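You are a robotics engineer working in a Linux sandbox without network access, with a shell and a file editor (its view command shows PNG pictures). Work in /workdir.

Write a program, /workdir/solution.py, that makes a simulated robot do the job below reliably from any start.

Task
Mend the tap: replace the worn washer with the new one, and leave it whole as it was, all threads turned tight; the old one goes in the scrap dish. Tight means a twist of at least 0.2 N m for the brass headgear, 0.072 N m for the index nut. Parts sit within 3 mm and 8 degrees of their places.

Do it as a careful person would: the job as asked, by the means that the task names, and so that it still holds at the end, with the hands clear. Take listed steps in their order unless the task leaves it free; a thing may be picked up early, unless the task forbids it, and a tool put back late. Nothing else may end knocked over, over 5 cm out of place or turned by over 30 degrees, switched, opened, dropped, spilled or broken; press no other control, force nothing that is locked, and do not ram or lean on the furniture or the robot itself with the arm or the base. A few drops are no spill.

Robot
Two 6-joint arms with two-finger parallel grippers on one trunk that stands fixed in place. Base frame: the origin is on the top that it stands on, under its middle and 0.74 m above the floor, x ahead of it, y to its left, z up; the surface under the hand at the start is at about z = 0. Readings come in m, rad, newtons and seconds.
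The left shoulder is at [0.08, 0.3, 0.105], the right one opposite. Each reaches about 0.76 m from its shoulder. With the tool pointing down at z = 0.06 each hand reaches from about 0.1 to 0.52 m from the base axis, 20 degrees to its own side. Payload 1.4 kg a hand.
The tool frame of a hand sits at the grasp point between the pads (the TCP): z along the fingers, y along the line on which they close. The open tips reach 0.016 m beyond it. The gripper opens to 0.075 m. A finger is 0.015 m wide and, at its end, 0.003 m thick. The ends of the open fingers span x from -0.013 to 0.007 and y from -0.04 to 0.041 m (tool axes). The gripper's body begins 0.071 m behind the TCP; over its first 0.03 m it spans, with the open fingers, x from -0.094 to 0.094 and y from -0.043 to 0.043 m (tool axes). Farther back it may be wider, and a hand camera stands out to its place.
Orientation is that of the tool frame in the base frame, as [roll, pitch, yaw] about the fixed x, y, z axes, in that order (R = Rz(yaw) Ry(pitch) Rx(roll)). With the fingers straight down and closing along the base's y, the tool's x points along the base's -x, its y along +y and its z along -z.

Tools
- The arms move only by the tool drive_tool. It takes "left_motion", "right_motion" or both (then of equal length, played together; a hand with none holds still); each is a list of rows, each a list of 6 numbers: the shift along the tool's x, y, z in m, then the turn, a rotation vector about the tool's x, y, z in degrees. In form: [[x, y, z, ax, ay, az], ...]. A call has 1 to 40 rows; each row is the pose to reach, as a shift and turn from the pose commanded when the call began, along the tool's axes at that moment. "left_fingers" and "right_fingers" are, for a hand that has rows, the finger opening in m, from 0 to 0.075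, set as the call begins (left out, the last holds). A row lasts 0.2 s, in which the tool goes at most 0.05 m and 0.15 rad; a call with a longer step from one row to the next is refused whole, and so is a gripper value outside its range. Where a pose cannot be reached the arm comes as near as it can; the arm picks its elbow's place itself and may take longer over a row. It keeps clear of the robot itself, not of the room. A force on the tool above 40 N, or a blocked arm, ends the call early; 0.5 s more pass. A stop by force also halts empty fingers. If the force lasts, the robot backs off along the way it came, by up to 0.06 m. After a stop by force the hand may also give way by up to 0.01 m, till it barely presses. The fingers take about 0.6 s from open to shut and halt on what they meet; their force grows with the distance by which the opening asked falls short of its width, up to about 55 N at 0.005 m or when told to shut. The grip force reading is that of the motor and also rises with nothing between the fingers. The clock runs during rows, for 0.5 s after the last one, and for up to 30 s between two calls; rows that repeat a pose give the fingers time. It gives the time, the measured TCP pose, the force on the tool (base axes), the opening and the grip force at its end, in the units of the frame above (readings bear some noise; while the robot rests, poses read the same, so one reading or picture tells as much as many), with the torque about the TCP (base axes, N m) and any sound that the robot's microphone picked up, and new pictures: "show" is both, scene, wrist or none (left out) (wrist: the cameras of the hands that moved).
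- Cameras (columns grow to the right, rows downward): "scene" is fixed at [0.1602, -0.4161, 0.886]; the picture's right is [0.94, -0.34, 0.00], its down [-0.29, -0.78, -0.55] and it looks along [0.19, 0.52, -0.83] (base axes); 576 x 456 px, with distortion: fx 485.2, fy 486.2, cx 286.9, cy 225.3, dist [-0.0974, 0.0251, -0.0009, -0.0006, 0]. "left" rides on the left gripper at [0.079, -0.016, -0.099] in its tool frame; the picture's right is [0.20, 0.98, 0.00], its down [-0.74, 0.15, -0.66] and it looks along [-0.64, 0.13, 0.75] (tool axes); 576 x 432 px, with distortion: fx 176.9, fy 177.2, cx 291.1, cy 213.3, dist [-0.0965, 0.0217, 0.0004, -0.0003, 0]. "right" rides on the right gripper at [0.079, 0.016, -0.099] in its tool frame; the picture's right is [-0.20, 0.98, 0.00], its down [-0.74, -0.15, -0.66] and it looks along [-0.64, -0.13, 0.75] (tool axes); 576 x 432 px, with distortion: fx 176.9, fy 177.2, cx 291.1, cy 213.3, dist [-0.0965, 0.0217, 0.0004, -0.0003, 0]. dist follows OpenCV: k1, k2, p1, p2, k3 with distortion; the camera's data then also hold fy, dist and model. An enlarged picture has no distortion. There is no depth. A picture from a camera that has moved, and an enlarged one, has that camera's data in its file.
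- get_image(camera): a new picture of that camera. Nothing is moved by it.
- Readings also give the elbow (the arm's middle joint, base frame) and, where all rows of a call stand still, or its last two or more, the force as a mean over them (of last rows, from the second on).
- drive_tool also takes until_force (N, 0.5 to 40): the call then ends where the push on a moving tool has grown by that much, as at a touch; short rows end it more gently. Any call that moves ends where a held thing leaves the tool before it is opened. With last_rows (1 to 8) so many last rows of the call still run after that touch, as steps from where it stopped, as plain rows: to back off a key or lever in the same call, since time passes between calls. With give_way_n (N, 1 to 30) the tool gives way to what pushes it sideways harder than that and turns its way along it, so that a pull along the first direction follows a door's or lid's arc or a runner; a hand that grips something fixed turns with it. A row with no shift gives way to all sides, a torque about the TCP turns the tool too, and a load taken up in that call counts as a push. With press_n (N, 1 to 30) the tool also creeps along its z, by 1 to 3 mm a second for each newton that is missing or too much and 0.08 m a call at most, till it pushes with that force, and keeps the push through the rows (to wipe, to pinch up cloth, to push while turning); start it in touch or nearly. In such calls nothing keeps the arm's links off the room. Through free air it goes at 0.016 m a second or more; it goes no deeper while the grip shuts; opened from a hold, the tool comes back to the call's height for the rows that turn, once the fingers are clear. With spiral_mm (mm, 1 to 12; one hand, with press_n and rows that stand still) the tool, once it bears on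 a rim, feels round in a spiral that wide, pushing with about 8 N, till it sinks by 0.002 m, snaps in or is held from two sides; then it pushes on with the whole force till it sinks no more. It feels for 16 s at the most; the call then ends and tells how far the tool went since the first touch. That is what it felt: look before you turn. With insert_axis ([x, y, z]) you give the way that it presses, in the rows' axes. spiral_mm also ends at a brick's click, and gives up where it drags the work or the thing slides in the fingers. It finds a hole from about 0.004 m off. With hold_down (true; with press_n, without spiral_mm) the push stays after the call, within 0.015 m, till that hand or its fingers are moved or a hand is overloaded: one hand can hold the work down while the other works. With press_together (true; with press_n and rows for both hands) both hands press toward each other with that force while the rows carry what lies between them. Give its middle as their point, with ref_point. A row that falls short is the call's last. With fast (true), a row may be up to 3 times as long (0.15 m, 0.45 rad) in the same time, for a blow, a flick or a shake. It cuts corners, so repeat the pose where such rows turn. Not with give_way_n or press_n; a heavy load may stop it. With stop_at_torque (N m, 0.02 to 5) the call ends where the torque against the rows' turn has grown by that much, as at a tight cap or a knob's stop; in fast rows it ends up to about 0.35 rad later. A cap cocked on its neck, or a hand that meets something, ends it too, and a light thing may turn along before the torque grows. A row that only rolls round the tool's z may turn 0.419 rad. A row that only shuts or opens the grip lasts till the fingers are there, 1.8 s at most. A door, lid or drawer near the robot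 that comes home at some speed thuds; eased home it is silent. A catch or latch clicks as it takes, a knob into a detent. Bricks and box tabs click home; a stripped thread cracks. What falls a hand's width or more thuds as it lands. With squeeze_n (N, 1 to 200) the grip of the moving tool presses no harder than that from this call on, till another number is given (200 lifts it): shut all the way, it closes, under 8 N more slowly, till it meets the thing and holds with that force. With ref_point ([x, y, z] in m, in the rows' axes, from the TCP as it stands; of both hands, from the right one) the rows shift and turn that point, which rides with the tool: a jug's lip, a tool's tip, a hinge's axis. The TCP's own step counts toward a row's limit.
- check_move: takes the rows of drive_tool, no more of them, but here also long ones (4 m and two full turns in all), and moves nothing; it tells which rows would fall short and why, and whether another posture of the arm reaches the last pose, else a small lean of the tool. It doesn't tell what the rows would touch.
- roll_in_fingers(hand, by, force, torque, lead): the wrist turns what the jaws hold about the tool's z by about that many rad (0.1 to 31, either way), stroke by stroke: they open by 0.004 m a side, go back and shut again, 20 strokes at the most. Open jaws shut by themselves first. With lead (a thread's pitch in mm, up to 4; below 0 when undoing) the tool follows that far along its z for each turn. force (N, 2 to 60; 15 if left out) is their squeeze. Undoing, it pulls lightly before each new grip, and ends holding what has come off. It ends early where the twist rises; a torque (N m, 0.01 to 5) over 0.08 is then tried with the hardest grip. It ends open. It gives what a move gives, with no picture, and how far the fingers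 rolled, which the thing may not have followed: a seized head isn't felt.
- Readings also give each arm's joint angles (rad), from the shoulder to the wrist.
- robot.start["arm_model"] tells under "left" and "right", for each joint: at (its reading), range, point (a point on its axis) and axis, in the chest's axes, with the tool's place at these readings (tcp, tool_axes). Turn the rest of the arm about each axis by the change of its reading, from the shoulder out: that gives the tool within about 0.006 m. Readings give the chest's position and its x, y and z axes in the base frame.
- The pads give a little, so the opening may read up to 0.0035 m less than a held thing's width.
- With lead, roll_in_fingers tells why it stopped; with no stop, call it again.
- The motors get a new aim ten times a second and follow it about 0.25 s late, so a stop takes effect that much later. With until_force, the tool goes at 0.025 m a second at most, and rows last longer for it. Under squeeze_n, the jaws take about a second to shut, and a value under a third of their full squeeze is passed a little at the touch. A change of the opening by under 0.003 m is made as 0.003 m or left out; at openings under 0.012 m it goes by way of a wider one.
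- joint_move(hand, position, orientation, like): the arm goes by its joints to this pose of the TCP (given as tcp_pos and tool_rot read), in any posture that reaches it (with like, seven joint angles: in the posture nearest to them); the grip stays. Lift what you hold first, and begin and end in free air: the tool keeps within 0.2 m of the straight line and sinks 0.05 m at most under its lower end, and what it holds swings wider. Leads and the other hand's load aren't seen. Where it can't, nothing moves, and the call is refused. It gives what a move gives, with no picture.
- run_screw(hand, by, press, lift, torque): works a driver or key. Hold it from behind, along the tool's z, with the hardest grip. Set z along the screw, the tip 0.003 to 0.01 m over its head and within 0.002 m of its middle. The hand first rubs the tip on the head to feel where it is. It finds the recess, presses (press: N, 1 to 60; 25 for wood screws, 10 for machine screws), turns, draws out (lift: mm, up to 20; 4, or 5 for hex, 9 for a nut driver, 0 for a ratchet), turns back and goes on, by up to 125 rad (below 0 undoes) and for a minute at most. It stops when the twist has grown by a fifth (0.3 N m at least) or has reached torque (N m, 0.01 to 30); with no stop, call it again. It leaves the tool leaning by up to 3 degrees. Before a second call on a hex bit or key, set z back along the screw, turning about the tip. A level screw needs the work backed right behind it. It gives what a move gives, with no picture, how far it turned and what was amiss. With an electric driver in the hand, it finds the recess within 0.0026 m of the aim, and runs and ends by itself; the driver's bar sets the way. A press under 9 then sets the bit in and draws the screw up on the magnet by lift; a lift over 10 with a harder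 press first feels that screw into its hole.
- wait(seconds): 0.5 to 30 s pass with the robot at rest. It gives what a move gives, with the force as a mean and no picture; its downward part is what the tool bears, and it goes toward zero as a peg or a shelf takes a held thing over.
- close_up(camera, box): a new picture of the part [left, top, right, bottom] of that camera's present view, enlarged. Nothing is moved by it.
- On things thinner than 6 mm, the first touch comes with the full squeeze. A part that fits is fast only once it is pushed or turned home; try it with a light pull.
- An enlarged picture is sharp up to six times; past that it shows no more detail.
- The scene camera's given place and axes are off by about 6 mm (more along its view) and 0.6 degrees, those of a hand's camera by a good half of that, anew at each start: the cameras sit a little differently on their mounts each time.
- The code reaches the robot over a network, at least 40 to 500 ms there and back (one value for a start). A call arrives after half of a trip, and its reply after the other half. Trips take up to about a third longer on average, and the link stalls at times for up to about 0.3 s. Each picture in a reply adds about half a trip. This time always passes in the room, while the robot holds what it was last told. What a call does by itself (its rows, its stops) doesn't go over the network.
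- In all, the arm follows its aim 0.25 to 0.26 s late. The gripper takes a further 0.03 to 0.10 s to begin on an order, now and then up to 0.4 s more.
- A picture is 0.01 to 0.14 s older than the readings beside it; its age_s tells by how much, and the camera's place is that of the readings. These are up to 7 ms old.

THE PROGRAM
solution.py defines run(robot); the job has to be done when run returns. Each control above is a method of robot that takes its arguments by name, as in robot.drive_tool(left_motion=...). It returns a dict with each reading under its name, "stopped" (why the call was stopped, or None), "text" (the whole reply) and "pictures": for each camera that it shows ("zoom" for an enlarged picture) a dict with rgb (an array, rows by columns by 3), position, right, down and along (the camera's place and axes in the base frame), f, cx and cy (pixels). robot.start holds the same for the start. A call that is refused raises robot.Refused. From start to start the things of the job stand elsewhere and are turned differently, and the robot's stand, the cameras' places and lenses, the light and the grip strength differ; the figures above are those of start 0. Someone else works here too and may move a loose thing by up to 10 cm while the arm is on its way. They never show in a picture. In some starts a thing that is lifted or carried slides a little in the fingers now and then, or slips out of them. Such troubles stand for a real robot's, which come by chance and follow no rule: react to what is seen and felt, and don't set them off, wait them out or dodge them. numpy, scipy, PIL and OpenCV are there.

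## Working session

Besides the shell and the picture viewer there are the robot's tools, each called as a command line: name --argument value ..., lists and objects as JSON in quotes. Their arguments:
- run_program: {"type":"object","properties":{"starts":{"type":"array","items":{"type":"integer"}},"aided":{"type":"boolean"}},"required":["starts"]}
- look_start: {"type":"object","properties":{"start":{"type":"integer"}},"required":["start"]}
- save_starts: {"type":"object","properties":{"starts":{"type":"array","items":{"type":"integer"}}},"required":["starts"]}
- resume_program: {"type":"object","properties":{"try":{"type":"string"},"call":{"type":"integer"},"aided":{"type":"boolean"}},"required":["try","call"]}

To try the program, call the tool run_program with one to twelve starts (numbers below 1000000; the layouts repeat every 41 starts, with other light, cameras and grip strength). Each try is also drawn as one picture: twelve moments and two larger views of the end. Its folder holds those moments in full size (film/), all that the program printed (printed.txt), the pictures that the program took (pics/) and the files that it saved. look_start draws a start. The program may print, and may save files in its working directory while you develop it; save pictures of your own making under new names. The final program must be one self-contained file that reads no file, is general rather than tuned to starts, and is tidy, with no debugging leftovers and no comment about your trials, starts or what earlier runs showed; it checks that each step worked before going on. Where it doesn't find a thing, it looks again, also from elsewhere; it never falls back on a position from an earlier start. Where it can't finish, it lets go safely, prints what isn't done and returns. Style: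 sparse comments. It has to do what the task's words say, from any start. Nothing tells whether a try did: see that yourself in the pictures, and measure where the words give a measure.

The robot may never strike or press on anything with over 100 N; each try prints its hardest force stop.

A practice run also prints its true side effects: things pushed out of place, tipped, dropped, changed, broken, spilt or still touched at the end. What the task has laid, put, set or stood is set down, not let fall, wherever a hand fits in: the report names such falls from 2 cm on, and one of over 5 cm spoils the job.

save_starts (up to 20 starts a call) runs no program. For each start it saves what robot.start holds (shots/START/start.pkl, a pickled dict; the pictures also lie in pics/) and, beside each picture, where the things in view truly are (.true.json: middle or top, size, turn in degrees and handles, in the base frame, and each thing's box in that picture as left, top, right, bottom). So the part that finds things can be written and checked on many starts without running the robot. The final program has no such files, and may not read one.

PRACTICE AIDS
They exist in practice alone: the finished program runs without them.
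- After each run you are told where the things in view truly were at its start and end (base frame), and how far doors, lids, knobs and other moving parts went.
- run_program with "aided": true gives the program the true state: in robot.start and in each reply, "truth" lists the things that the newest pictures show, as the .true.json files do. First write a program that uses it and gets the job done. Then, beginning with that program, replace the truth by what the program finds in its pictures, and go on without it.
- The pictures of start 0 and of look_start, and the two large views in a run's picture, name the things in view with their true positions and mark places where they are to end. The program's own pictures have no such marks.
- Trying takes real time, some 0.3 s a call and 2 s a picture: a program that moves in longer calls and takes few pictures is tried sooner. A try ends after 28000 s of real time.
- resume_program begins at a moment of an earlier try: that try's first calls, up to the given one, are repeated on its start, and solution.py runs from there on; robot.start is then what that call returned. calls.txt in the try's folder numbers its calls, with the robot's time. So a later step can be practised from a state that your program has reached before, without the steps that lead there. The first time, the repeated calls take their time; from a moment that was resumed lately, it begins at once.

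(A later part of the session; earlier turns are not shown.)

```bash
cd /workdir && ls && wc -l base.py tap.py && cat base.py
```

```text
__pycache__
ba.py
ba2.py
base.py
base_v1.py
base_v2.py
base_v3.py
base_v4.py
build.py
collect.py
core.py
dev.py
dev1.py
dev2.py
dev3.py
dev4.py
dev5.py
dev6.py
dev7.py
devkit.py
harness.py
job.py
kin.py
last.sh
mk.sh
mont.py
moved.py
pics
pics_of.py
rp.py
runs
scen.txt
shots
solution.py
solution_v3.py
start0
t1.py
t10.py
t11.py
t12.py
t13.py
t2.py
t3.py
t4.py
t5.py
t6.py
t7.py
t8.py
t9.py
t_col.py
t_find.py
t_h.py
tab.py
tap.py
tap_v1.py
tap_v2.py
tap_v3.py
tap_v4.py
views
vis.py
vv.py
  462 base.py
  924 tap.py
 1386 total
from collections import namedtuple
from itertools import product

import cv2
import numpy as np
from scipy.ndimage import gaussian_filter1d
from scipy.spatial.transform import Rotation

X, Y, Z = np.eye(3)
DOWN = np.diag([-1.0, 1.0, -1.0])
JOINTS = [0, 1, 3, 4, 5, 6]
TIP = np.array([0.0, 0.0, 0.016])
TILT = np.radians(15)
LEAST_BEND = 0.58  # of the elbow: near full stretch the hand strays from its readings
STIFFNESS = np.array([80, 90, 80, 15, 15, 10])
BOARD = dict(x=-0.03, half=(0.133, 0.248), top=0.009)
PLATE = dict(half=(0.06, 0.075), top=0.023, round=0.0015)

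class Trouble(Exception):
    pass

class Lost(Trouble):
    pass

def wrap(a, period=2 * np.pi):
    return (a + period / 2) % period - period / 2

def unit(v):
    return v / np.linalg.norm(v, axis=-1, keepdims=True)

def rot(v):
    return cv2.Rodrigues(np.asarray(v, float).reshape(3, 1))[0]

def rotvec(R):
    w = np.array([R[2, 1] - R[1, 2], R[0, 2] - R[2, 0], R[1, 0] - R[0, 1]]) / 2
    s, c = np.linalg.norm(w), (np.trace(R) - 1) / 2
    if s < 1e-6:
        return w if c > 0 else cv2.Rodrigues(R)[0].ravel()
    return w / s * np.arctan2(s, c)

def square(M):
    U, _, V = np.linalg.svd(np.array(M, float))
    return U @ V

def attitude(yaw, lean, cant=0.0):
    return rot(Z * yaw) @ rot(X * cant) @ rot(-Y * lean) @ DOWN

class View:
    def __init__(self, pic):
        self.rgb = np.asarray(pic['rgb'])
        self.c = np.array(pic['position'], float)
        self.R = square(np.array([pic['right'], pic['down'], pic['along']]).T)
        self.f = np.array([pic['f'], pic.get('fy', pic['f'])])
        self.pp = np.array([pic['cx'], pic['cy']])
        self.dist = pic.get('dist')
        self.h, self.w = self.rgb.shape[:2]

    def at(self, c, R):
        v = object.__new__(View)
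        v.__dict__.update(self.__dict__, c=c, R=R)
        return v

    def px(self, P):
        d = (P - self.c) @ self.R
        xy = d[..., :2] / np.maximum(d[..., 2:], 1e-3)
        if self.dist is not None:
            k1, k2, p1, p2, _ = self.dist
            x, y = xy[..., 0], xy[..., 1]
            r = x * x + y * y
            g = 1 + k1 * r + k2 * r * r
            xy = np.stack([x * g + 2 * p1 * x * y + p2 * (r + 2 * x * x),
                           y * g + p1 * (r + 2 * y * y) + 2 * p2 * x * y], -1)
        return xy * self.f + self.pp

    def ray(self, uv):
        xy = (np.array(uv, float) - self.pp) / self.f
        if self.dist is not None:
            xy = cv2.undistortPoints(xy.reshape(-1, 1, 2), np.eye(3), np.array(self.dist, float)).reshape(xy.shape)
        return unit(np.concatenate([xy, np.ones(xy.shape[:-1] + (1,))], -1) @ self.R.T)

    def on_level(self, uv, z):
        r = self.ray(uv)
        return self.c + r * ((z - self.c[2]) / r[..., 2:])

    def inside(self, uv, margin=3):
        return (uv > margin).all(-1) & (uv < [self.w - 1 - margin, self.h - 1 - margin]).all(-1)

def sample(F, uv):
    uv = np.asarray(uv, np.float32)
    shape = uv.shape[:-1] + F.shape[2:]
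    if not uv.size:
        return np.zeros(shape, np.float32)
    uv = uv.reshape(-1, *uv.shape[-2:])
    return cv2.remap(F, uv[..., 0].copy(), uv[..., 1].copy(), cv2.INTER_LINEAR, borderMode=cv2.BORDER_REPLICATE).reshape(shape)

def scan(F, uv, n, reach, sigma=1.0):
    s = np.arange(-reach - 3, reach + 3.01, 0.5)
    profile = sample(F, uv[:, None] + s[None, :, None] * n[:, None])
    g = gaussian_filter1d(profile, sigma * 2, axis=1, order=1, mode='nearest') * 2
    if g.ndim == 3:
        g = np.linalg.norm(g, axis=2)
    k, i = g[:, 6:-6].argmax(1) + 6, np.arange(len(uv))
    a, b, c = g[i, k - 1], g[i, k], g[i, k + 1]
    return s[k] + 0.25 * np.clip((a - c) / np.minimum(a - 2 * b + c, -1e-9), -2, 2), b * ((b >= a) & (b >= c))

def board_colour(view):
    I = cv2.GaussianBlur(view.rgb.astype(np.float32), (0, 0), 1) + 4
    r, g, b = np.log(I).transpose(2, 0, 1)
    green = (2 * g - r - b > 0.3) & (g > r + 0.03) & (g > b) & (I[..., 1] > 40)
    return np.median(I[green], 0) if green.sum() > 200 else np.float32([105, 145, 105])

def balanced(view, blur=0.8):
    return (cv2.GaussianBlur(view.rgb.astype(np.float32), (0, 0), blur) + 4) / view.board

def tints(I):
    L = np.log(I)
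    return L[..., 0] - L[..., 1], L[..., 2] - L[..., 1]

def greenness(I):
    a, b = tints(I)
    return np.exp(-(a * a + b * b) / (2 * 0.15 ** 2))

def is_red(I):
    a, b = tints(I)
    return (a > 0.9) & (b > -0.3)

def is_blue(I):
    a, b = tints(I)
    return (b - a > 0.5) & (b > 0.4)

def is_brass(I):
    a, b = tints(I)
    return (b < -0.45) & (a > 0.2)

def is_dull(I):
    a, b = tints(I)
    return (np.abs(a - 0.38) < 0.23) & (np.abs(b + 0.07) < 0.19) & (I[..., 1] < 0.85)

def blobs(mask, least):
    n, labels, stats, _ = cv2.connectedComponentsWithStats(mask.astype(np.uint8))
    return [labels == k for k in np.argsort(-stats[:, 4]) if k and stats[k, 4] >= least]

def find_bench(view):
    view.board = board_colour(view)
    step = 0.004
    x, y = np.arange(-0.1, 0.85, step), np.arange(-0.8, 0.8, step)
    uv = view.px(x[:, None, None] * X + y[None, :, None] * Y + Z * 0.012)
    green = np.float32(sample(greenness(balanced(view)), uv) * view.inside(uv))
    u, w = np.meshgrid(np.arange(-50, 51) * step, np.arange(-72, 73) * step, indexing='ij')
    beyond = np.maximum(np.abs(u - BOARD['x']) - BOARD['half'][0], np.abs(w) - BOARD['half'][1])
    pattern = np.where(beyond < 0, 1, -1.0 * (beyond < 0.035))
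    pattern[(np.abs(u) < PLATE['half'][0]) & (np.abs(w) < PLATE['half'][1])] = -3
    score = cv2.filter2D(green, -1, np.float32(pattern), borderType=cv2.BORDER_CONSTANT) / (pattern > 0).sum()
    i, j = np.unravel_index(score.argmax(), score.shape)
    return np.array([x[i], y[j], 0]), score[i, j]

def bench_edges(c):
    P, N, T, kind = [], [], [], []
    for axis, sign in [(0, 1), (0, -1), (1, 1), (1, -1)]:
        n, t = np.eye(3)[axis] * sign, np.eye(3)[1 - axis]
        half, rho = PLATE['half'], PLATE['round']
        beyond = c @ n - half[axis]
        e = n * (half[axis] - rho) + Z * (BOARD['top'] + rho if beyond > 0 else PLATE['top'] - rho)
        m = unit(np.cross(t, e - c))
        m *= np.sign(m @ n)
        P.append(e + m * rho + np.linspace(-1, 1, 40)[:, None] * (half[1 - axis] - 0.004) * t)
        N += [m] * 40
        kind += [2 if beyond > 0.012 else 0] * 40
        half = BOARD['half']
        e = X * BOARD['x'] + Z * BOARD['top'] + n * half[axis]
        P.append(e + np.linspace(-1, 1, 100)[:, None] * (half[1 - axis] - 0.006) * t)
        N += [-n] * 100
        kind += [1] * 100
        T += [t] * 140
    return np.concatenate(P), np.array(N), np.array(T), np.array(kind)

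def edge_normals(v, P, N, T):
    uv = v.px(P)
    t = unit(v.px(P + T * 1e-4) - uv + 1e-12)
    n = np.stack([t[:, 1], -t[:, 0]], 1)
    n *= np.sign(((v.px(P + N * 1e-4) - uv) * n).sum(1))[:, None]
    return uv, n, v.inside(uv) & (unit(P - v.c) @ v.R[:, 2] > 0.3)

def fit_bench(v, rough=False):
    v.board = board_colour(v)
    I, first = balanced(v), v
    F = [I[..., 1] - 0.62 * I[..., 2], I[..., 1] - 0.62 * I[..., 0]]
    if rough:
        G = cv2.GaussianBlur(greenness(I), (0, 0), 2)
        grid = np.arange(-0.28, 0.2801, 0.008) * v.f[0]
        shifts = np.stack(np.meshgrid(grid, grid), -1).reshape(-1, 1, 2)
        best = (0, v, v.pp, 0)
        for roll in np.radians([-6, -3, 0, 3, 6]):
            u = v.at(v.c, v.R @ rot(Z * roll))
            P, N, T, kind = bench_edges(u.c)
            uv, n, ok = edge_normals(u, P, N, T)
            uv, n = uv[ok & (kind != 1)], n[ok & (kind != 1)] * 0.018 * v.f[0]
            score = (sample(G, shifts + uv + n) - sample(G, shifts + uv - n)).sum(1)
            if score.max() > best[0]:
                best = (score.max(), u, uv.mean(0), shifts[score.argmax(), 0])
        _, u, middle, shift = best
        v = u.at(u.c, rot(np.cross(u.ray(middle + shift), u.ray(middle))) @ u.R)
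    for i, reach in enumerate([12, 8, 6, 12, 8, 5, 3, 2, 2] if rough else [10, 6, 4, 2, 2]):
        P, N, T, kind = bench_edges(v.c)
        uv, n, ok = edge_normals(v, P, N, T)
        if rough and i < 3:
            ok &= kind != 1
            kind = kind * 0
        ok &= kind < 2
        P, kind, uv, n = P[ok], kind[ok], uv[ok], n[ok]
        offset, strength = np.zeros((2, len(P)))
        for k in set(kind):
            offset[kind == k], strength[kind == k] = scan(F[k], uv[kind == k], n[kind == k], reach)
        e = uv + n * offset[:, None]
        out, ins = np.log(sample(I, e + n * 4)), np.log(sample(I, e - n * 4))
        good = (strength > 0.015) & (np.abs(out[:, 1] - out[:, 0]) < 0.15) & (np.abs(out[:, 1] - out[:, 2]) < 0.17)
        good &= np.where(kind == 0, ins[:, 2] - ins[:, 1], ins[:, 0] - ins[:, 1]) > 0.25
        P, n, e, kind = P[good], n[good], e[good], kind[good]
        for _ in range(3):
            def residual(x):
                return ((v.at(v.c + x[:3], rot(x[3:]) @ v.R).px(P) - e) * n).sum(1)
            r = residual(np.zeros(6))
            J = np.array([(residual(d * 1e-5) - r) / 1e-5 for d in np.eye(6)]).T
            w = 1 / (1 + (r / (reach * 0.25)) ** 2)
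            prior = np.repeat([1e3, 30] if rough else [3e4, 700], 3)
            moved = np.r_[v.c - first.c, rotvec(v.R @ first.R.T)]
            H = J.T @ (J * w[:, None]) + np.diag(prior)
            x = -np.linalg.solve(H, J.T @ (w * r) + prior * moved)
            v = v.at(v.c + x[:3], rot(x[3:]) @ v.R)
    v.support = int((np.abs(r) < 0.7).sum())
    return v

class Arm:
    def __init__(self, robot, side):
        self.robot, self.side = robot, side
        start = robot.start
        model, chest = start['arm_model'][side], np.array(start['chest position'])
        self.zero, self.limits = np.array(model['at'])[JOINTS], np.array(model['range'])[JOINTS]
        self.limits[2, 0] = LEAST_BEND
        self.points, self.axes = np.array(model['point'])[JOINTS] + chest, unit(np.array(model['axis'])[JOINTS])
        self.tool = (np.array(model['tcp']) + chest, square(np.array(model['tool_axes']).T))
        self.lag = np.array([[8, 19, 11, 18, 17, 14], [-8, -24, -18, -18, -17, -15]]) * 1e-3
        self.kick = np.abs(self.lag) * 1.5
        self.error = np.zeros(6)
        self.point, self.held, self.board = TIP, None, np.float32([105, 145, 105])
        self.origin, self.shift = np.zeros((2, 3))
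        self.take(start)
        self.aim = self.q
        self.lens = View(start['pictures'][side])
        p, R = self.read
        self.mount = (R.T @ (self.lens.c - p), R.T @ self.lens.R)

    def fk(self, q):
        R, t, axes, points = np.eye(3), np.zeros(3), [], []
        for a, p, d in zip(self.axes, self.points, q - self.zero):
            axes.append(R @ a)
            points.append(R @ p + t)
            Q = rot(a * d)
            t, R = t + R @ (p - Q @ p), R @ Q
        p, axes = R @ self.tool[0] + t, np.array(axes)
        return p, R @ self.tool[1], np.vstack([np.cross(axes, p - np.array(points)).T, axes.T])

    def ik(self, p, R, q):
        for _ in range(60):
            p0, R0, J = self.fk(q)
            e = np.r_[p - p0, rotvec(R @ R0.T)]
            if np.abs(e).max() < 1e-6:
                return wrap(q)
            d = np.linalg.solve(J.T @ J + 1e-7 * np.eye(6), J.T @ e)
            q = q + d * min(1, 0.3 / np.abs(d).max())
        return None

    def take(self, reply):
        get = lambda key: np.array(reply[self.side + '_' + key])
        p, R = get('tcp_pos'), Rotation.from_euler('xyz', get('tool_rot')).as_matrix()
        self.angles = get('joint angles')
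        q = self.angles[JOINTS]
        p0, R0, J = self.fk(q)
        w = np.array([1e4] * 3 + [2e3] * 3)
        A = np.vstack([J * w[:, None], np.eye(6) * 2500])
        self.q = q + np.linalg.lstsq(A, np.r_[np.r_[p - p0, rotvec(R @ R0.T)] * w, np.zeros(6)], rcond=None)[0]
        self.read = (p, R)
        self.gap, self.force, self.torque = float(get('finger_gap')), get('contact_force'), get('ft_torque')
        self.reply = reply
        return reply

    def pose(self, q=None):
        p, R, _ = self.fk((self.q if q is None else q) + self.error)
        return p + R @ self.point + self.shift - self.origin, R

    def joints(self, p, R, near=None):
        if near is None:
            near = np.array([self.bearing(p), 0.9, 1.3, 1.1, 1.55, 0])
        q = self.ik(p + self.origin - self.shift - R @ self.point, R, near + self.error)
        if q is None or (np.abs(q - self.error - self.limits.mean(1)) > np.ptp(self.limits, axis=1) / 2 - 0.03).any():
            raise Trouble('a place is out of reach')
        return q - self.error

    def bearing(self, p):
        d = p + self.origin - self.points[0]
        return np.arctan2(d[1], d[0])

    def sync(self):
        """Makes the commanded pose, from which all rows count, a known one."""
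        p, R = self.read
        self.aim = self.q
        try:
            self.take(self.robot.joint_move(hand=self.side, position=p.tolist(), like=self.angles.tolist(),
                                            orientation=Rotation.from_matrix(R).as_euler('xyz').tolist()))
        except self.robot.Refused:
            pass

    def send(self, aims, **options):
        steps, last = [], self.aim
        for q in aims:
            q = np.clip(q, self.limits[:, 0] + 0.02, self.limits[:, 1] - 0.02)
            (p0, R0, _), (p, R, _) = self.fk(last), self.fk(q)
            n = int(max(np.linalg.norm(p - p0) / 0.045, np.linalg.norm(rotvec(R0.T @ R)) / 0.14)) + 1
            steps += [last + (q - last) * (k + 1) / n for k in range(n)]
            last = q
        for k in range(0, len(steps), 40):
            p0, R0, _ = self.fk(self.aim)
            rows = []
            for q in steps[k:k + 40]:
                p, R, _ = self.fk(q)
                rows.append(np.r_[R0.T @ (p - p0), np.degrees(rotvec(R0.T @ R))].tolist())
            reply = self.take(self.robot.drive_tool(**{self.side + '_motion': rows}, **options))
            self.aim = q
            halted = reply['stopped'] or 'out of reach' in reply['text']
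            if halted:
                self.sync()
            if self.held and self.gap < 0.003:
                raise Lost(f'the {self.held.name} slipped out of the fingers')
            if halted:
                return False
        return True

    def sag(self, q):
        return self.held.weight * self.fk(q)[2][2] / STIFFNESS if self.held else 0

    def follow(self, path, hold=3, learn=True, relax=True, **options):
        middle = self.lag.mean(0)
        aims, last, lead = [], self.q, middle
        for q in path:
            d = q - last
            lead = np.where(d > 3e-4, self.lag[0], np.where(d < -3e-4, self.lag[1], lead))
            aims.append(q + lead + self.sag(q))
            last = q
        before = self.q
        arrived = self.send(aims + aims[-1:] * hold + [last + middle + self.sag(last)] * relax, **options)
        if learn and arrived:
            tail = last - ([before] + list(path))[max(0, len(path) - 4)]
            for j in range(6):
                if abs(tail[j]) > 0.012 and abs(last[j] - self.q[j]) < 0.02:
                    self.lag[int(tail[j] < 0), j] += 0.4 * (last[j] - self.q[j])
        return arrived

    def levers(self, q):
        """How the steered point moves with each joint."""
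        _, R, J = self.fk(q + self.error)
        return J[:3] + np.cross(J[3:].T, R @ self.point).T

    def line(self, p, R=None, step=0.03):
        """A way on which the steered point goes straight while the wrist turns evenly or, without R, stays stiff."""
        (p0, R0), goal = self.pose(), self.q if R is None else self.joints(p, R)
        turn = max(np.linalg.norm(rotvec(R0.T @ self.pose(goal)[1])), np.abs(goal - self.q)[3:].max())
        n, path = int(max(np.linalg.norm(p - p0) / step, turn / 0.11)) + 1, []
        for share in np.arange(1, n + 1) / n:
            q = self.q + (goal - self.q) * share
            for _ in range(3):
                J = self.levers(q)[:, :4]
                q[:4] += np.linalg.solve(J.T @ J + np.diag([1, 1, 1, 30]) * 1e-3, J.T @ (p0 + (p - p0) * share - self.pose(q)[0]))
            path.append(q)
        return path

    def move(self, p, R=None, step=0.03, **options):
        return self.follow(self.line(np.array(p, float), R, step), **options)

    def trim(self, p, side=0.0005, height=0.0006):
        """Nudges three joints with short pulses, against their friction, till the steered point is at p."""
        use = [0, 1, 3]
        for _ in range(10):
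            e = p - self.pose()[0]
            if np.hypot(*e[:2]) < side and abs(e[2]) < height:
                return
            J, want = self.levers(self.q)[:, use], np.zeros(6)
            want[use] = np.linalg.solve(J, e)
            want[use] *= np.abs(want[use]) * np.linalg.norm(J, axis=0) > np.array([side, height, side]) * 0.55
            way, before = (want < 0).astype(int), self.q
            rest = before + self.lag.mean(0) + self.sag(before)
            pulse = np.sign(want) * (self.kick[way, range(6)] + 1.2 * np.abs(want))
            self.send([rest + pulse] * 2 + [rest])
            short = (want - (self.q - before)) * np.sign(want)
            stuck = (want != 0) & (short > 0.7 * np.abs(want))
            self.kick[way, range(6)] += np.where(stuck, 0.1 * self.kick[way, range(6)], np.clip(0.6 * short, -0.004, 0.003))

    def lower(self, z, rows=4, **options):
        q = self.q.copy()
        for _ in range(3):
            q[1] += (z - self.pose(q)[0][2]) / self.levers(q)[2, 1]
        self.follow([self.q + (q - self.q) * (k + 1) / rows for k in range(rows)], **options)

    def above(self, p, R, height):
        q = self.joints(np.array(p, float), R)
        q[1] -= height / np.hypot(*(p + self.origin - self.points[1])[:2])
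        return self.pose(q)

    def fingers(self, gap, rows=4, **options):
        self.send([self.aim] * rows, **{self.side + '_fingers': float(gap)}, **options)

    def camera(self, view=None):
        p, R = self.pose()
        view = (view or self.lens).at(p + R @ (self.mount[0] - self.point), R @ self.mount[1])
        view.board = self.board
        return view

    def picture(self, point=None, half=48):
        if point is None:
            return self.camera(View(self.robot.get_image(camera=self.side)['pictures'][self.side]))
        size = np.array([half, half * 0.75])
        uv = np.clip(self.camera().px(np.array(point, float)), size, [self.lens.w, self.lens.h] - size)
        reply = self.robot.close_up(camera=self.side, box=[int(a) for a in np.r_[uv - size, uv + size]])
        return self.camera(View(reply['pictures']['zoom']))

    def correct(self, view):
        R = view.R @ self.mount[1].T
        tip = view.c - R @ (self.mount[0] - self.point)
        self.shift = np.zeros(3)
        w = np.array([1e3] * 3 + [200] * 3)
        for _ in range(2):
            p0, R0, J = self.fk(self.q + self.error)
            e = np.r_[tip + self.origin - R @ self.point - p0, rotvec(R @ R0.T)]
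            A = np.vstack([J * w[:, None], np.eye(6) * 25])
            self.error = self.error + np.linalg.lstsq(A, np.r_[e * w, -self.error * 25], rcond=None)[0]
        self.shift = tip - self.pose()[0]

    def calibrate(self):
        p, R = self.pose()
        mark = p + R[:, 0] * 0.006
        v = self.picture(mark, 76)
        up = unit(np.cross(mark - v.c, R[:, 1]))
        up *= np.sign(up @ R[:, 2])
        across, along = np.arange(-0.018, 0.018, 1e-4), np.arange(0.014, -0.016, -1e-4)
        bright = cv2.GaussianBlur(v.rgb.max(2).astype(np.float32), (0, 0), 0.7)
        span, ends = self.gap + 0.0034, []
        for sign in (-1, 1):
            P = mark + (sign * span / 2 + across)[None, :, None] * R[:, 1] + along[:, None, None] * up
            I = sample(bright, v.px(P))
            dark = I < (np.percentile(I[-40:], 10) + np.median(I[:40])) / 2
            labels = cv2.connectedComponents(dark.astype(np.uint8))[1]
            if not dark[-1].any():
                return False
            finger = labels == np.bincount(labels[-1][dark[-1]]).argmax()
            top = np.argmax(finger.sum(1) >= 15)
            if not 10 < top < 260 or finger[top + 20].sum() > 65:
                return False
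            ends.append(P[top, 0] + R[:, 1] * np.nonzero(finger[top + 5:top + 20])[1].mean() * 1e-4)
        scale = span / np.linalg.norm(ends[1] - ends[0])
        if abs((ends[1] - ends[0]) @ up) > 0.002 or abs(scale - 1) > 0.14:
            return False
        self.mount = (self.mount[0] + R.T @ (mark - (np.mean(ends, 0) - v.c) * scale - v.c), self.mount[1])
        return True
```

```bash
cd /workdir && sed -n 1,520p tap.py
```

```text
from base import *

SEAL = dict(z=0.069, top=0.071, width=0.0365)
RING = dict(z=0.1295, width=0.0215, height=0.005)
FOOT = dict(z=0.059, free=0.0645, width=0.02, height=0.009)
DISH = dict(floor=0.013, half=0.042)
NUT_GRIP, NUT_FREE = 0.1358, 0.1413
HANDLE_GRIP = 0.121
WASHER_SEAT, WASHER_LENGTH = 0.045, 0.04
PITCH = 0.002
QUARTER = np.pi / 2
SWING = np.radians(50)
SIDE = np.radians(72)
ENTRY_YAW = np.radians(39)
STAND = np.array([0.042, 0.055, PLATE['top']])
CLEARING = np.array([-0.02, -0.15, BOARD['top']])
LEVELS = [0, BOARD['top'], PLATE['top']]
OVER_ALL = 0.165
LOOKOUTS = [(0, -0.1), (0, 0.1), (-0.08, -0.17), (-0.06, 0.19), (0.04, -0.2), (-0.1, 0.02), (0.07, 0)]
SWINGS = np.radians(np.arange(-135, 136, 15))
CANTS = np.radians([0, 10, -10, 20, -20, 30, -30])
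SCORES = [0]
NUDGES = [0, 0, 0.0015, -0.0015, 0.003, -0.003]

def heading(a):
    return np.array([np.cos(a), np.sin(a), 0.0])

def off_axis(P):
    return np.hypot(P[0], P[1])

def level(P, z):
    return np.array([P[0], P[1], z], float)

def ground(P):
    on_plate = (np.abs(P[..., :2]) < PLATE['half']).all(-1)
    on_board = (np.abs(P[..., :2] - [BOARD['x'], 0]) < BOARD['half']).all(-1)
    return np.where(on_plate, PLATE['top'], on_board * BOARD['top'])

def over_board(P):
    return np.clip(P[:2], [-0.1, -0.2], [0.05, 0.2])

def cylinder(c, P, up, radius, low, high, arcs=()):
    """Points and tangents of a cylinder's two sides and of the named halves of its rims, as seen from c."""
    s = unit(np.cross(up, c - P))
    f = np.cross(s, up) * np.sign((c - P) @ up)
    h = np.linspace(low, high, int((high - low) / 0.0015) + 2)[:, None]
    points, tangents = [P + h * up + s * radius, P + h * up - s * radius], [h * 0 + up] * 2
    a = np.linspace(0.1, np.pi - 0.1, int(radius / 0.0005))[:, None]
    for height, half in arcs:
        points.append(P + height * up + radius * (np.cos(a) * s + half * np.sin(a) * f))
        tangents.append(half * np.cos(a) * f - np.sin(a) * s)
    return np.concatenate(points), np.concatenate(tangents)

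def washer_shape(c, P, up, length=0.039):
    disc = cylinder(c, P, up, 0.0094, 0.0005, 0.0065, [(0.0003, 1), (0.0065, -1)])
    stem = cylinder(c, P, up, 0.0038, 0.009, length, [(length, -1)] * (length > 0.038))
    return np.concatenate([disc, stem], 1)

def crown_shape(c, P, up):
    ring = cylinder(c, P, up, 0.0107, 0.068, 0.073, [(0.068, 1)])
    nut = cylinder(c, P, up, 0.0096, 0.073, 0.086, [(0.073, 1), (0.0863, -1)])
    return np.concatenate([ring, nut], 1)

def top_shape(c, P, up):
    if up[2] > 0.9:
        return np.concatenate([crown_shape(c, P, up), cylinder(c, P, up, 0.0222, 0.009, 0.026, [(0.009, 1)])], 1)
    loose = cylinder(c, P, up, 0.0222, 0.017, 0.028)
    return np.concatenate([crown_shape(c, P, up), loose, cylinder(c, P, up, 0.01, 0, 0.006, [(0, 1)])], 1)

def mark_points(c, P, up, low, high, radius):
    """Points on the near side of a stretch of a cylinder."""
    s = unit(np.cross(up, c - P))
    a, h = np.tile([-0.6, 0, 0.6], 7)[:, None], np.linspace(low, high, 21)[:, None]
    return P + h * up + radius * (np.cos(a) * np.cross(s, up) + np.sin(a) * s)

def handle_shape(c, P, yaw):
    a, points, tangents = np.linspace(0, 2 * np.pi, 20, endpoint=False)[:, None], [], []
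    for k in range(4):
        arm = heading(yaw + k * QUARTER)
        ball = P + Z * 0.062 + arm * 0.0235
        s = unit(np.cross(arm, c - ball))
        t = unit(np.cross(s, c - ball))
        shaft = cylinder(c, P + Z * 0.062, arm, 0.003, 0.011, 0.017)
        points += [ball + 0.0051 * (np.cos(a) * s + np.sin(a) * t), shaft[0]]
        tangents += [np.cos(a) * t - np.sin(a) * s, shaft[1]]
    points, front = np.concatenate(points), unit(level(c - P, 0))
    shown = ((points - P) @ front > 0) | (np.abs((points - P) @ np.cross(front, Z)) > 0.012)
    return points[shown], np.concatenate(tangents)[shown]

# Lengths run along a part's axis from its foot. mark: the stretch and radius that have its colour;
# rests: where it touches the ground when it lies, and how high its axis is there.
Part = namedtuple('Part', 'name colour mark shape least rests grip gap widths squeeze weight carry')
TOP = Part('top of the tap', is_blue, (0.069, 0.072, 0.0107), top_shape, 0.1, [(0.012, 0.0185), (0.062, 0.022)],
           NUT_GRIP - FOOT['z'], 0.034, (0.017, 0.0202), 200, 2.5, 0.098)
NEW = Part('new washer', is_brass, (0.01, 0.036, 0.0038), washer_shape, 0.18, [(0.003, 0.0098), (0.039, 0.0038)],
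           0.0305, 0.026, (0.004, 0.009), 25, 0, 0.12)
WORN = NEW._replace(name='worn washer', colour=is_dull, least=0.16)

class Edges:
    def __init__(self, view, colour=None, blur=1.2):
        self.view, I = view, balanced(view, blur)
        self.slope = [np.gradient(np.log(I + 0.25), axis=k) * blur for k in (1, 0)]
        self.mask = colour and np.float32(colour(I))

    def fit(self, shape, P, reach, step=1.0, mark=None):
        """Slides an outline, and points that should have the colour, over the picture.

        Gives the ray on which P then lies, and how well it fits."""
        v, (points, tangents) = self.view, shape
        uv = v.px(points)
        t = unit(v.px(points + tangents * 1e-4) - uv + 1e-9).astype(np.float32)
        grid = np.arange(-reach, reach + step / 2, step)
        shifts = np.stack(np.meshgrid(grid, grid), -1).reshape(-1, 1, 2)
        gx, gy = (sample(g, shifts + uv) for g in self.slope)
        across = np.linalg.norm(gx * t[:, 1:] - gy * t[:, :1], axis=2)
        along = np.linalg.norm(gx * t[:, :1] + gy * t[:, 1:], axis=2)
        score = (np.sqrt(across) - np.sqrt(along)).mean(1)
        if mark is not None:
            score *= np.minimum(sample(self.mask, shifts + v.px(mark)).mean(1) / 0.5, 1)
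        return v.ray(v.px(P) + shifts[score.argmax(), 0]), score.max()

    def place(self, shape, P, up, reach, normal=Z, mark=None):
        """Finds where on the plane through P an outline fits best, within about `reach` metres."""
        v = self.view
        reach *= v.f[0] / np.linalg.norm(P - v.c)
        for reach, step in [(reach, max(1.5, reach / 20)), (4, 1.0), (1.5, 0.3)]:
            ray, score = self.fit(shape(v.c, P, up), P, reach, step, mark and mark_points(v.c, P, up, *mark))
            P = v.c + ray * ((P - v.c) @ normal) / (ray @ normal)
        return P, score

def standing_poses(part, view, uv):
    """The ways in which a part may stand so that its mark shows at uv."""
    mark = np.mean(part.mark[:2])
    for z in LEVELS + [SEAL['top']]:
        P = view.on_level(uv, z + mark) - Z * mark
        if z == (SEAL['top'] if off_axis(P) < 0.02 else ground(P)):
            yield P, Z

def lying_poses(part, view, uv):
    mark, ((s0, h0), (s1, h1)) = np.mean(part.mark[:2]), part.rests
    for a, z0, z1 in product(np.radians(np.arange(0, 360, 10)), LEVELS, LEVELS):
        slope = np.clip((z1 + h1 - z0 - h0) / (s1 - s0), -0.7, 0.7)
        up = heading(a) * np.sqrt(1 - slope ** 2) + Z * slope
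        P = view.on_level(uv, z0 + h0 + slope * (mark - s0)) - up * mark
        if ground(P + up * s0) == z0 and ground(P + up * s1) == z1:
            yield P, up

def poses_about(part, P, up):
    if up[2] > 0.9:
        return [(P, up)]
    turned = (rot(Z * a) @ unit(up + Z * rise) for a, rise in product(np.radians(np.arange(-8, 8.1, 2)), (-0.08, 0, 0.08)))
    return [(P + (up - axis) * np.mean(part.mark[:2]), axis) for axis in turned]

def recognise(part, view, poses, reach):
    """Of the given poses (foot, axis), the one in which the part shows best, moved to where it shows."""
    edges = Edges(view, part.colour)

    def best(poses, reach):
        fits = [(*edges.place(part.shape, P, up, reach, mark=part.mark), up) for P, up in poses]
        return max(fits, key=lambda fit: fit[1], default=(Z, 0, Z))
    P, score, up = best(poses, reach)
    if score > part.least / 3:
        P, score, up = best(poses_about(part, P, up), 0.003)
    SCORES[0] = score
    return (P, up) if score > part.least else None

def spots(view, colour, near, posts):
    """Patches of a colour on or by the board: the nearest to a place first, fringes and those on posts last."""
    found = []
    for blob in blobs(colour(balanced(view, 0.6)), 5)[:60]:
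        uv = np.argwhere(blob).mean(0)[::-1]
        P = view.on_level(uv, 0.03)
        if view.ray(uv)[2] < 0 and (np.abs(P[:2] - [BOARD['x'], 0]) < np.add(BOARD['half'], 0.07)).all():
            covered = any(off_axis(view.on_level(uv, z)[:2] - [x, y]) < radius + 0.005
                          for x, y, radius, top in posts for z in np.linspace(0.025, top, 8))
            thin = not cv2.erode(np.uint8(blob), np.ones((3, 3))).any()
            found.append((covered + thin / 2, off_axis(P[:2] - near[:2]) - 0.004 * np.sqrt(min(blob.sum(), 60)), *uv))
    return [np.array(spot[2:]) for spot in sorted(found)]

def locate_dish(view):
    step = 0.003
    x, y = np.arange(-0.22, 0.2, step), np.arange(-0.3, 0.36, step)
    uv = view.px(x[:, None, None] * X + y[None, :, None] * Y + Z * 0.027)
    red = np.float32(is_red(sample(balanced(view), uv)) & view.inside(uv))
    radius = np.hypot(*np.mgrid[-28:29, -28:29]) * step
    pattern = np.where(radius < 0.048, 1, -1.0 * (radius > 0.06) * (radius < 0.084))
    score = cv2.filter2D(red, -1, np.float32(pattern), borderType=cv2.BORDER_CONSTANT) / (pattern > 0).sum()
    i, j = np.nonzero(blobs(score > score.max() - 0.05, 1)[0])
    return np.array([x[i].mean(), y[j].mean(), DISH['floor']]) if score.max() > 0.6 else None

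def hand_points(gap):
    """Points on the fingers, and on housing, camera and wrist, in the tool's axes from the fingertips."""
    finger = [[sx * (0.0055 + 0.42 * d), sy * (gap / 2 + 0.003 + 0.33 * d), -d]
              for d, sx, sy in product(np.arange(0, 0.088, 0.011), (-1, 0, 1), (-1, -0.5, 0, 0.5, 1))]
    housing = product(np.linspace(-0.04, 0.04, 5), np.linspace(-0.043, 0.043, 5), np.arange(-0.22, -0.08, 0.022))
    camera = [(x, y, z) for x, z in [(0.063, -0.129), (0.095, -0.101), (0.109, -0.118)] for y in (-0.04, -0.016, 0.008)]
    return np.array(finger), np.array([*housing, *camera])

class Profile:
    """An upright, metric picture of the plane through the tap's axis."""
    step = 2e-4

    def __init__(self, view):
        self.view = view
        self.towards = unit(level(-view.c, 0))
        self.across = np.cross(self.towards, Z)
        self.u, self.z = np.arange(-0.05, 0.05, self.step), np.arange(0.04, 0.185, self.step)
        uv = view.px(self.point(self.u[None, :, None], self.z[:, None, None]))
        self.I = np.where(view.inside(uv, 0)[..., None], sample(balanced(view), uv), np.float32(1))

    def point(self, u, z):
        return u * self.across + z * Z

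    def match(self, mask, width, height):
        w, h = (int(a / self.step / 2) * 2 + 1 for a in (width, height))
        pattern = np.pad(np.ones((h, w), np.float32), 8, constant_values=-1)
        score = cv2.filter2D(np.float32(mask), -1, pattern / (w * h), borderType=cv2.BORDER_CONSTANT)
        i, j = np.nonzero(blobs(score > score.max() - 0.01, 1)[0])
        return self.point(self.u[j].mean(), self.z[i].mean()), score.max()

    def ring(self):
        P, score = self.match(is_blue(self.I), RING['width'], RING['height'])
        return P + (self.view.c - P) * 0.0085 / off_axis(self.view.c) * Z if score > 0.35 else None

    def foot(self):
        P, score = self.match(is_brass(self.I), FOOT['width'], FOOT['height'])
        return P if score > 0.2 else None

    def stem(self, part, top):
        """Whether the last stretch of a washer's stem shows over the mouth, up to this height."""
        def end(c, P, up):
            return cylinder(c, P, up, 0.0038, -0.011, 0, [(0, -1)])
        P, score = Edges(self.view, part.colour).place(end, Z * top, Z, 0.002, self.towards, (-0.011, -0.001, 0.0038))
        self.scores = (score, 0, *(P - Z * top))
        return score > 0.15

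    def seal(self):
        for blob in blobs(is_red(self.I), 1000):
            i, j = np.nonzero(blob)
            if 0.031 < np.ptp(j) * self.step < 0.042 and np.ptp(i) * self.step < 0.013:
                ends = np.array([[e, i[np.abs(j - e) < 12].mean()] for e in (j.min(), j.max())])
                ends[:, 0] += scan(self.I, ends, np.array([[1.0, 0]] * 2), 5)[0]
                return [self.point(self.u[0] + u * self.step, self.z[0] + z * self.step) for u, z in ends]
        return None

    def true_view(self):
        """The camera's pose, corrected by the known size and place of the red seal."""
        ends = self.seal()
        if ends is None:
            return self.view
        span = ends[1] - ends[0]
        Q = rot(np.cross(unit(span), self.across))
        scale = SEAL['width'] / np.linalg.norm(span)
        return self.view.at(Z * SEAL['z'] + Q @ (self.view.c - np.mean(ends, 0)) * scale, Q @ self.view.R)

class Job:
    """The left hand works; the right one lends its camera. Places count from the foot of the tap's axis."""

    def __init__(self, robot):
        self.robot = robot
        self.hand, self.eye = Arm(robot, 'left'), Arm(robot, 'right')
        self.lean, self.cant, self.sight, self.stand = TILT, 0.0, None, None
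        self.last_seen = {}

    # Moving

    def upright(self, p, swing=0.0):
        return attitude(self.hand.bearing(p) + swing, self.lean, self.cant)

    def route(self, p, R):
        """The way to a pose in free air, with the hand tilted outwards only as far as its reach asks."""
        outwards = heading(self.hand.bearing(p) - QUARTER)
        for tilt in np.arange(0, 0.7, 0.04):
            try:
                return self.hand.line(p, rot(outwards * tilt) @ R)
            except Trouble:
                pass
        return self.hand.line(p)

    def go(self, p, swing=0.0, **options):
        for _ in range(3):
            if self.hand.follow(self.route(p, self.upright(p, swing)), **options):
                return
        raise Trouble('the way is blocked')

    def rise(self, z):
        p, R = self.hand.pose()
        if p[2] < z - 0.01:
            self.hand.follow(self.route(level(p, z), R))

    def travel(self, P, swing=0.0):
        z = self.hand.held.carry if self.hand.held else OVER_ALL
        self.rise(z)
        if P[0] < -0.06 or P[1] < -0.03:
            self.stand_back()
        self.go(level(P, z), swing)

    def posts(self):
        """The tap's body and spout and the parked top, as upright cylinders (x, y, radius, top)."""
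        posts = [(0, 0, 0.026, 0.086)] + [(x, 0, 0.014, 0.062) for x in (-0.035, -0.06, -0.085)]
        if self.stand is not None:
            x, y, z = self.stand
            posts += [(x, y, 0.029, z + 0.068), (x, y, 0.011, z + 0.088)]
        return posts

    def clearance(self, P, R, gap):
        tips = P + R @ (TIP - self.hand.point)
        fingers, body = (tips + points @ R.T for points in hand_points(gap))
        points = np.vstack([fingers, body])
        gaps = [np.maximum(np.hypot(*(points[:, :2] - [x, y]).T) - radius, points[:, 2] - top).min()
                for x, y, radius, top in self.posts()]
        low = np.vstack([body, fingers[ground(fingers) > ground(tips)]])
        return min(*gaps, (low[:, 2] - ground(low)).min())

    def stance(self, P, gap, ways):
        """Of the ways (cost, swing, lean, cant) to hold the hand at P, takes the best that it can reach."""
        bearing = self.hand.bearing(P)

        def loss(way):
            return way[0] - min(self.clearance(P, attitude(bearing + way[1], *way[2:]), gap), 0.012)
        for _, swing, self.lean, self.cant in sorted(ways, key=loss):
            try:
                for offset in (0, heading(bearing) * 0.012 + Z * 0.035, -(heading(bearing) + Z) * 0.008):
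                    self.hand.joints(P + offset, self.upright(P, swing))
                return swing
            except Trouble:
                pass
        self.lean, self.cant = TILT, 0.0
        raise Trouble('a place is out of reach')

    def come_to(self, P, gap, swings=SWINGS, cants=(0.0,)):
        """Brings the hand 4 cm over P, as near to its present lean as reach and room allow; gives its swing."""
        swing = self.stance(P, gap, [(0.002 * abs(swing) + 0.01 * more + 0.005 * abs(cant), swing, self.lean + more, cant)
                                     for swing, more, cant in product(swings, np.arange(0, 0.55, 0.04), cants)])
        self.travel(P, swing)
        self.go(P + Z * 0.04, swing)
        return swing

    def turn(self, z0, z1, a0, a1, **options):
        n, q, path = int(abs(a1 - a0) / 0.12) + 1, self.hand.q, []
        for k in np.arange(1, n + 1) / n:
            q = self.hand.joints(Z * (z0 + (z1 - z0) * k), self.upright(Z, a0 + (a1 - a0) * k), q)
            path.append(q)
        return self.hand.follow(path, **options)

    # Seeing

    def look(self):
        """Corrects the hand's reading of its pose from the edges of the plate and the board."""
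        seen = self.hand.picture()
        for rough, least in [(False, 80), (True, 150)]:
            v = fit_bench(seen, rough)
            if v.support >= least:
                self.hand.correct(v)
                break
        self.hand.board = seen.board
        return self.hand.camera(seen)

    def find_tap(self):
        hand, eye = self.hand, self.eye
        for arm in (eye, hand):
            arm.sync()
            arm.move(level(arm.pose()[0], 0.22), attitude(0, 0.5))
        origin, score = find_bench(View(self.robot.start['pictures']['scene']))
        if score < 0.45:
            for arm in (eye, hand):
                arm.move(arm.points[0] * [1, 1.4, 0] + [0.2, 0, 0.25], attitude(arm.points[0][1] * 1.5, 0.6))
            views = [View(self.robot.get_image(camera='scene')['pictures']['scene']), hand.picture(), eye.picture()]
            origin, score = max(map(find_bench, views), key=lambda found: found[1])
        if score < 0.3:
            raise Trouble('the tap was not found')
        hand.origin = origin
        for P in np.array([[-0.05, 0, 0.2], [-0.03, 0.05, 0.22], [0, -0.05, 0.22]]):
            hand.move(P, attitude(hand.bearing(P), 0.45))
            seen = hand.picture()
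            v = fit_bench(seen, rough=True)
            if v.support >= 150:
                hand.origin = eye.origin = origin + 0.6 * level(seen.c - v.c, 0)
                hand.correct(v)
                return
        raise Trouble('the tap was not found from close by')

    def find_fingertips(self):
        for spot in [(-0.12, -0.1), (-0.14, -0.17), (-0.03, -0.17), (-0.13, -0.13)]:
            self.go(level(spot, 0.19))
            self.go(level(spot, 0.085))
            done = self.hand.calibrate()
            self.rise(0.19)
            if done:
                return self.go(Z * 0.18)
        raise Trouble('the fingertips were not found')

    def watch(self):
        """Brings the other hand's camera beside the tap, level with its mouth."""
        eye, d = self.eye, heading(SIDE)
        eye.move(-d * 0.17 + Z * 0.2, attitude(SIDE, 0.55))
        v = fit_bench(eye.picture(), rough=True)
        eye.board = v.board
        if v.support >= 150:
            eye.correct(v)
        eye.move(-d * 0.14 + Z * 0.097, attitude(SIDE + 0.11, 0.97))
        self.sight = eye.camera()

    def stand_back(self):
        eye = self.eye
        if self.sight is not None:
            self.sight = None
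            eye.move(-heading(SIDE) * 0.17 + Z * 0.22, attitude(SIDE, 0.55))
            eye.move(level(eye.points[0] + [0.26, -0.05, 0], 0.26) - eye.origin, attitude(-0.2, 0.6))

    def profile(self, seal_shows=True):
        if self.sight is None:
            self.travel(Z)
            self.watch()
        size = np.array([58, 43.5])
        uv = self.eye.lens.at(self.sight.c, self.sight.R).px(Z * 0.112)
        reply = self.robot.close_up(camera=self.eye.side, box=[int(a) for a in np.r_[uv - size, uv + size]])
        v = View(reply['pictures']['zoom']).at(self.sight.c, self.sight.R)
        v.board = self.eye.board
        for _ in range(2 * seal_shows):
            v = self.sight = Profile(v).true_view()
        return Profile(v)

    def carry_by(self, seen, low, high, beyond):
        """From now on the hand steers the held thing's lower end, and leans so that the thing is upright."""
        hand, c = self.hand, seen.view.c
        p, R = hand.pose()
        low, high = (c + (P - c) * ((p - c) @ R[:, 1]) / ((P - c) @ R[:, 1]) for P in (low, high))
        up = unit(high - low)
        hand.point = hand.point + R.T @ (low - up * beyond - p)
        self.lean = np.arctan2(-up @ R[:, 0], -up @ R[:, 2])

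    def gauge_top(self):
        seen = self.profile()
        ring, foot = seen.ring(), seen.foot()
        if ring is None or foot is None or abs(np.linalg.norm(foot - ring) - 0.066) > 0.008:
            return False
        self.carry_by(seen, ring + unit(foot - ring) * 0.066, ring, 0.0045)
        return True

    def gauge_washer(self):
        seen = self.profile()
        edges, (p, R) = Edges(seen.view), self.hand.pose()
        tip = p + R @ (TIP - self.hand.point)

        def best(angles, start):
            fits = []
            for a in angles:
                up = rot(R[:, 1] * a) @ Z
                fits.append((*edges.place(lambda *pose: washer_shape(*pose, 0.024), start(up), up, 0.008, R[:, 1]), a, up))
            return max(fits, key=lambda fit: fit[1])
        P, _, a, _ = best(np.radians(np.arange(-36, 37, 4)), lambda up: tip - up * NEW.grip)
        P, score, _, up = best(a + np.radians(np.arange(-3, 3.1, 0.75)), lambda up: P)
        self.scores = (score,)
        if score < 0.18:
            return False
        self.carry_by(seen, P, P + up * 0.02, 0)
        return True

    def gauge(self):
        """Measures from the side how the part sits in the fingers, from higher up if it doesn't show."""
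        hand = self.hand
        for _ in range(4):
            if self.gauge_top() if hand.held is TOP else self.gauge_washer():
                return
            hand.lower(min(hand.pose()[0][2] + 0.008, 0.106))
        raise Trouble(f'the {hand.held.name} is not seen under the fingers')

    def find_top(self, P):
        """Where the top stands on its foot near P, and which way its handle points."""
        edges = Edges(self.hand.picture(P + Z * 0.07))
        P, score = edges.place(crown_shape, P, Z, 0.012)
        yaws = np.radians(np.arange(0, 90, 1.5))
        fits = [edges.fit(handle_shape(edges.view.c, P, yaw), P, 2)[1] for yaw in yaws]
        self.scores = (score, max(fits))
        return (P, yaws[np.argmax(fits)]) if score > 0.13 else (None, None)

    def confirm(self, part, *poses):
        P, up = poses[0]
        view = self.hand.picture(P + up * part.grip * 0.6, 64)
        return recognise(part, view, poses, 0.015)

    def spot(self, part, view, near):
        """Finds the part in a view. A lying one takes a look from another side, as a standing one can look alike."""
        for uv in spots(view, part.colour, near, self.posts() * (part is not TOP))[:5]:
            close = self.hand.picture(view.on_level(uv, 0.03), 64)
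            standing, lying = (recognise(part, close, poses(part, view, uv), 0.008) for poses in (standing_poses, lying_poses))
            if lying:
                P, up = lying
                self.travel(over_board(P), -0.6 * np.sign(np.cross(heading(self.hand.bearing(P)), P - view.c)[2]))
                self.look()
                return self.confirm(part, *filter(None, [standing, lying]))
            if standing:
                return standing
        return None

    def search(self, name, find, near=None):
        for place in ([] if near is None else [over_board(near)]) + LOOKOUTS:
            self.travel(place)
            found = find(self.look(), np.array(place if near is None else near))
            if found is not None:
                return found
        raise Trouble(f'the {name} was not found')

    def nut_height(self, seal_shows=True):
        """The height at which to grip the nut, if the top sits in the tap's mouth."""
        ring = self.profile(seal_shows).ring()
        if ring is not None and off_axis(ring) < 0.008 and abs(ring[2] - RING['z']) < 0.018:
            return ring[2] + NUT_GRIP - RING['z']
        return None

    def seated(self, part):
        if part is TOP:
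            return (self.nut_height() or 1) < NUT_FREE + 0.0025
        seen = self.profile()
        return seen.stem(part, WASHER_SEAT + WASHER_LENGTH) and not seen.stem(part, WASHER_SEAT + WASHER_LENGTH + 0.016)

    # Taking and leaving

    def let_go(self, gap):
```

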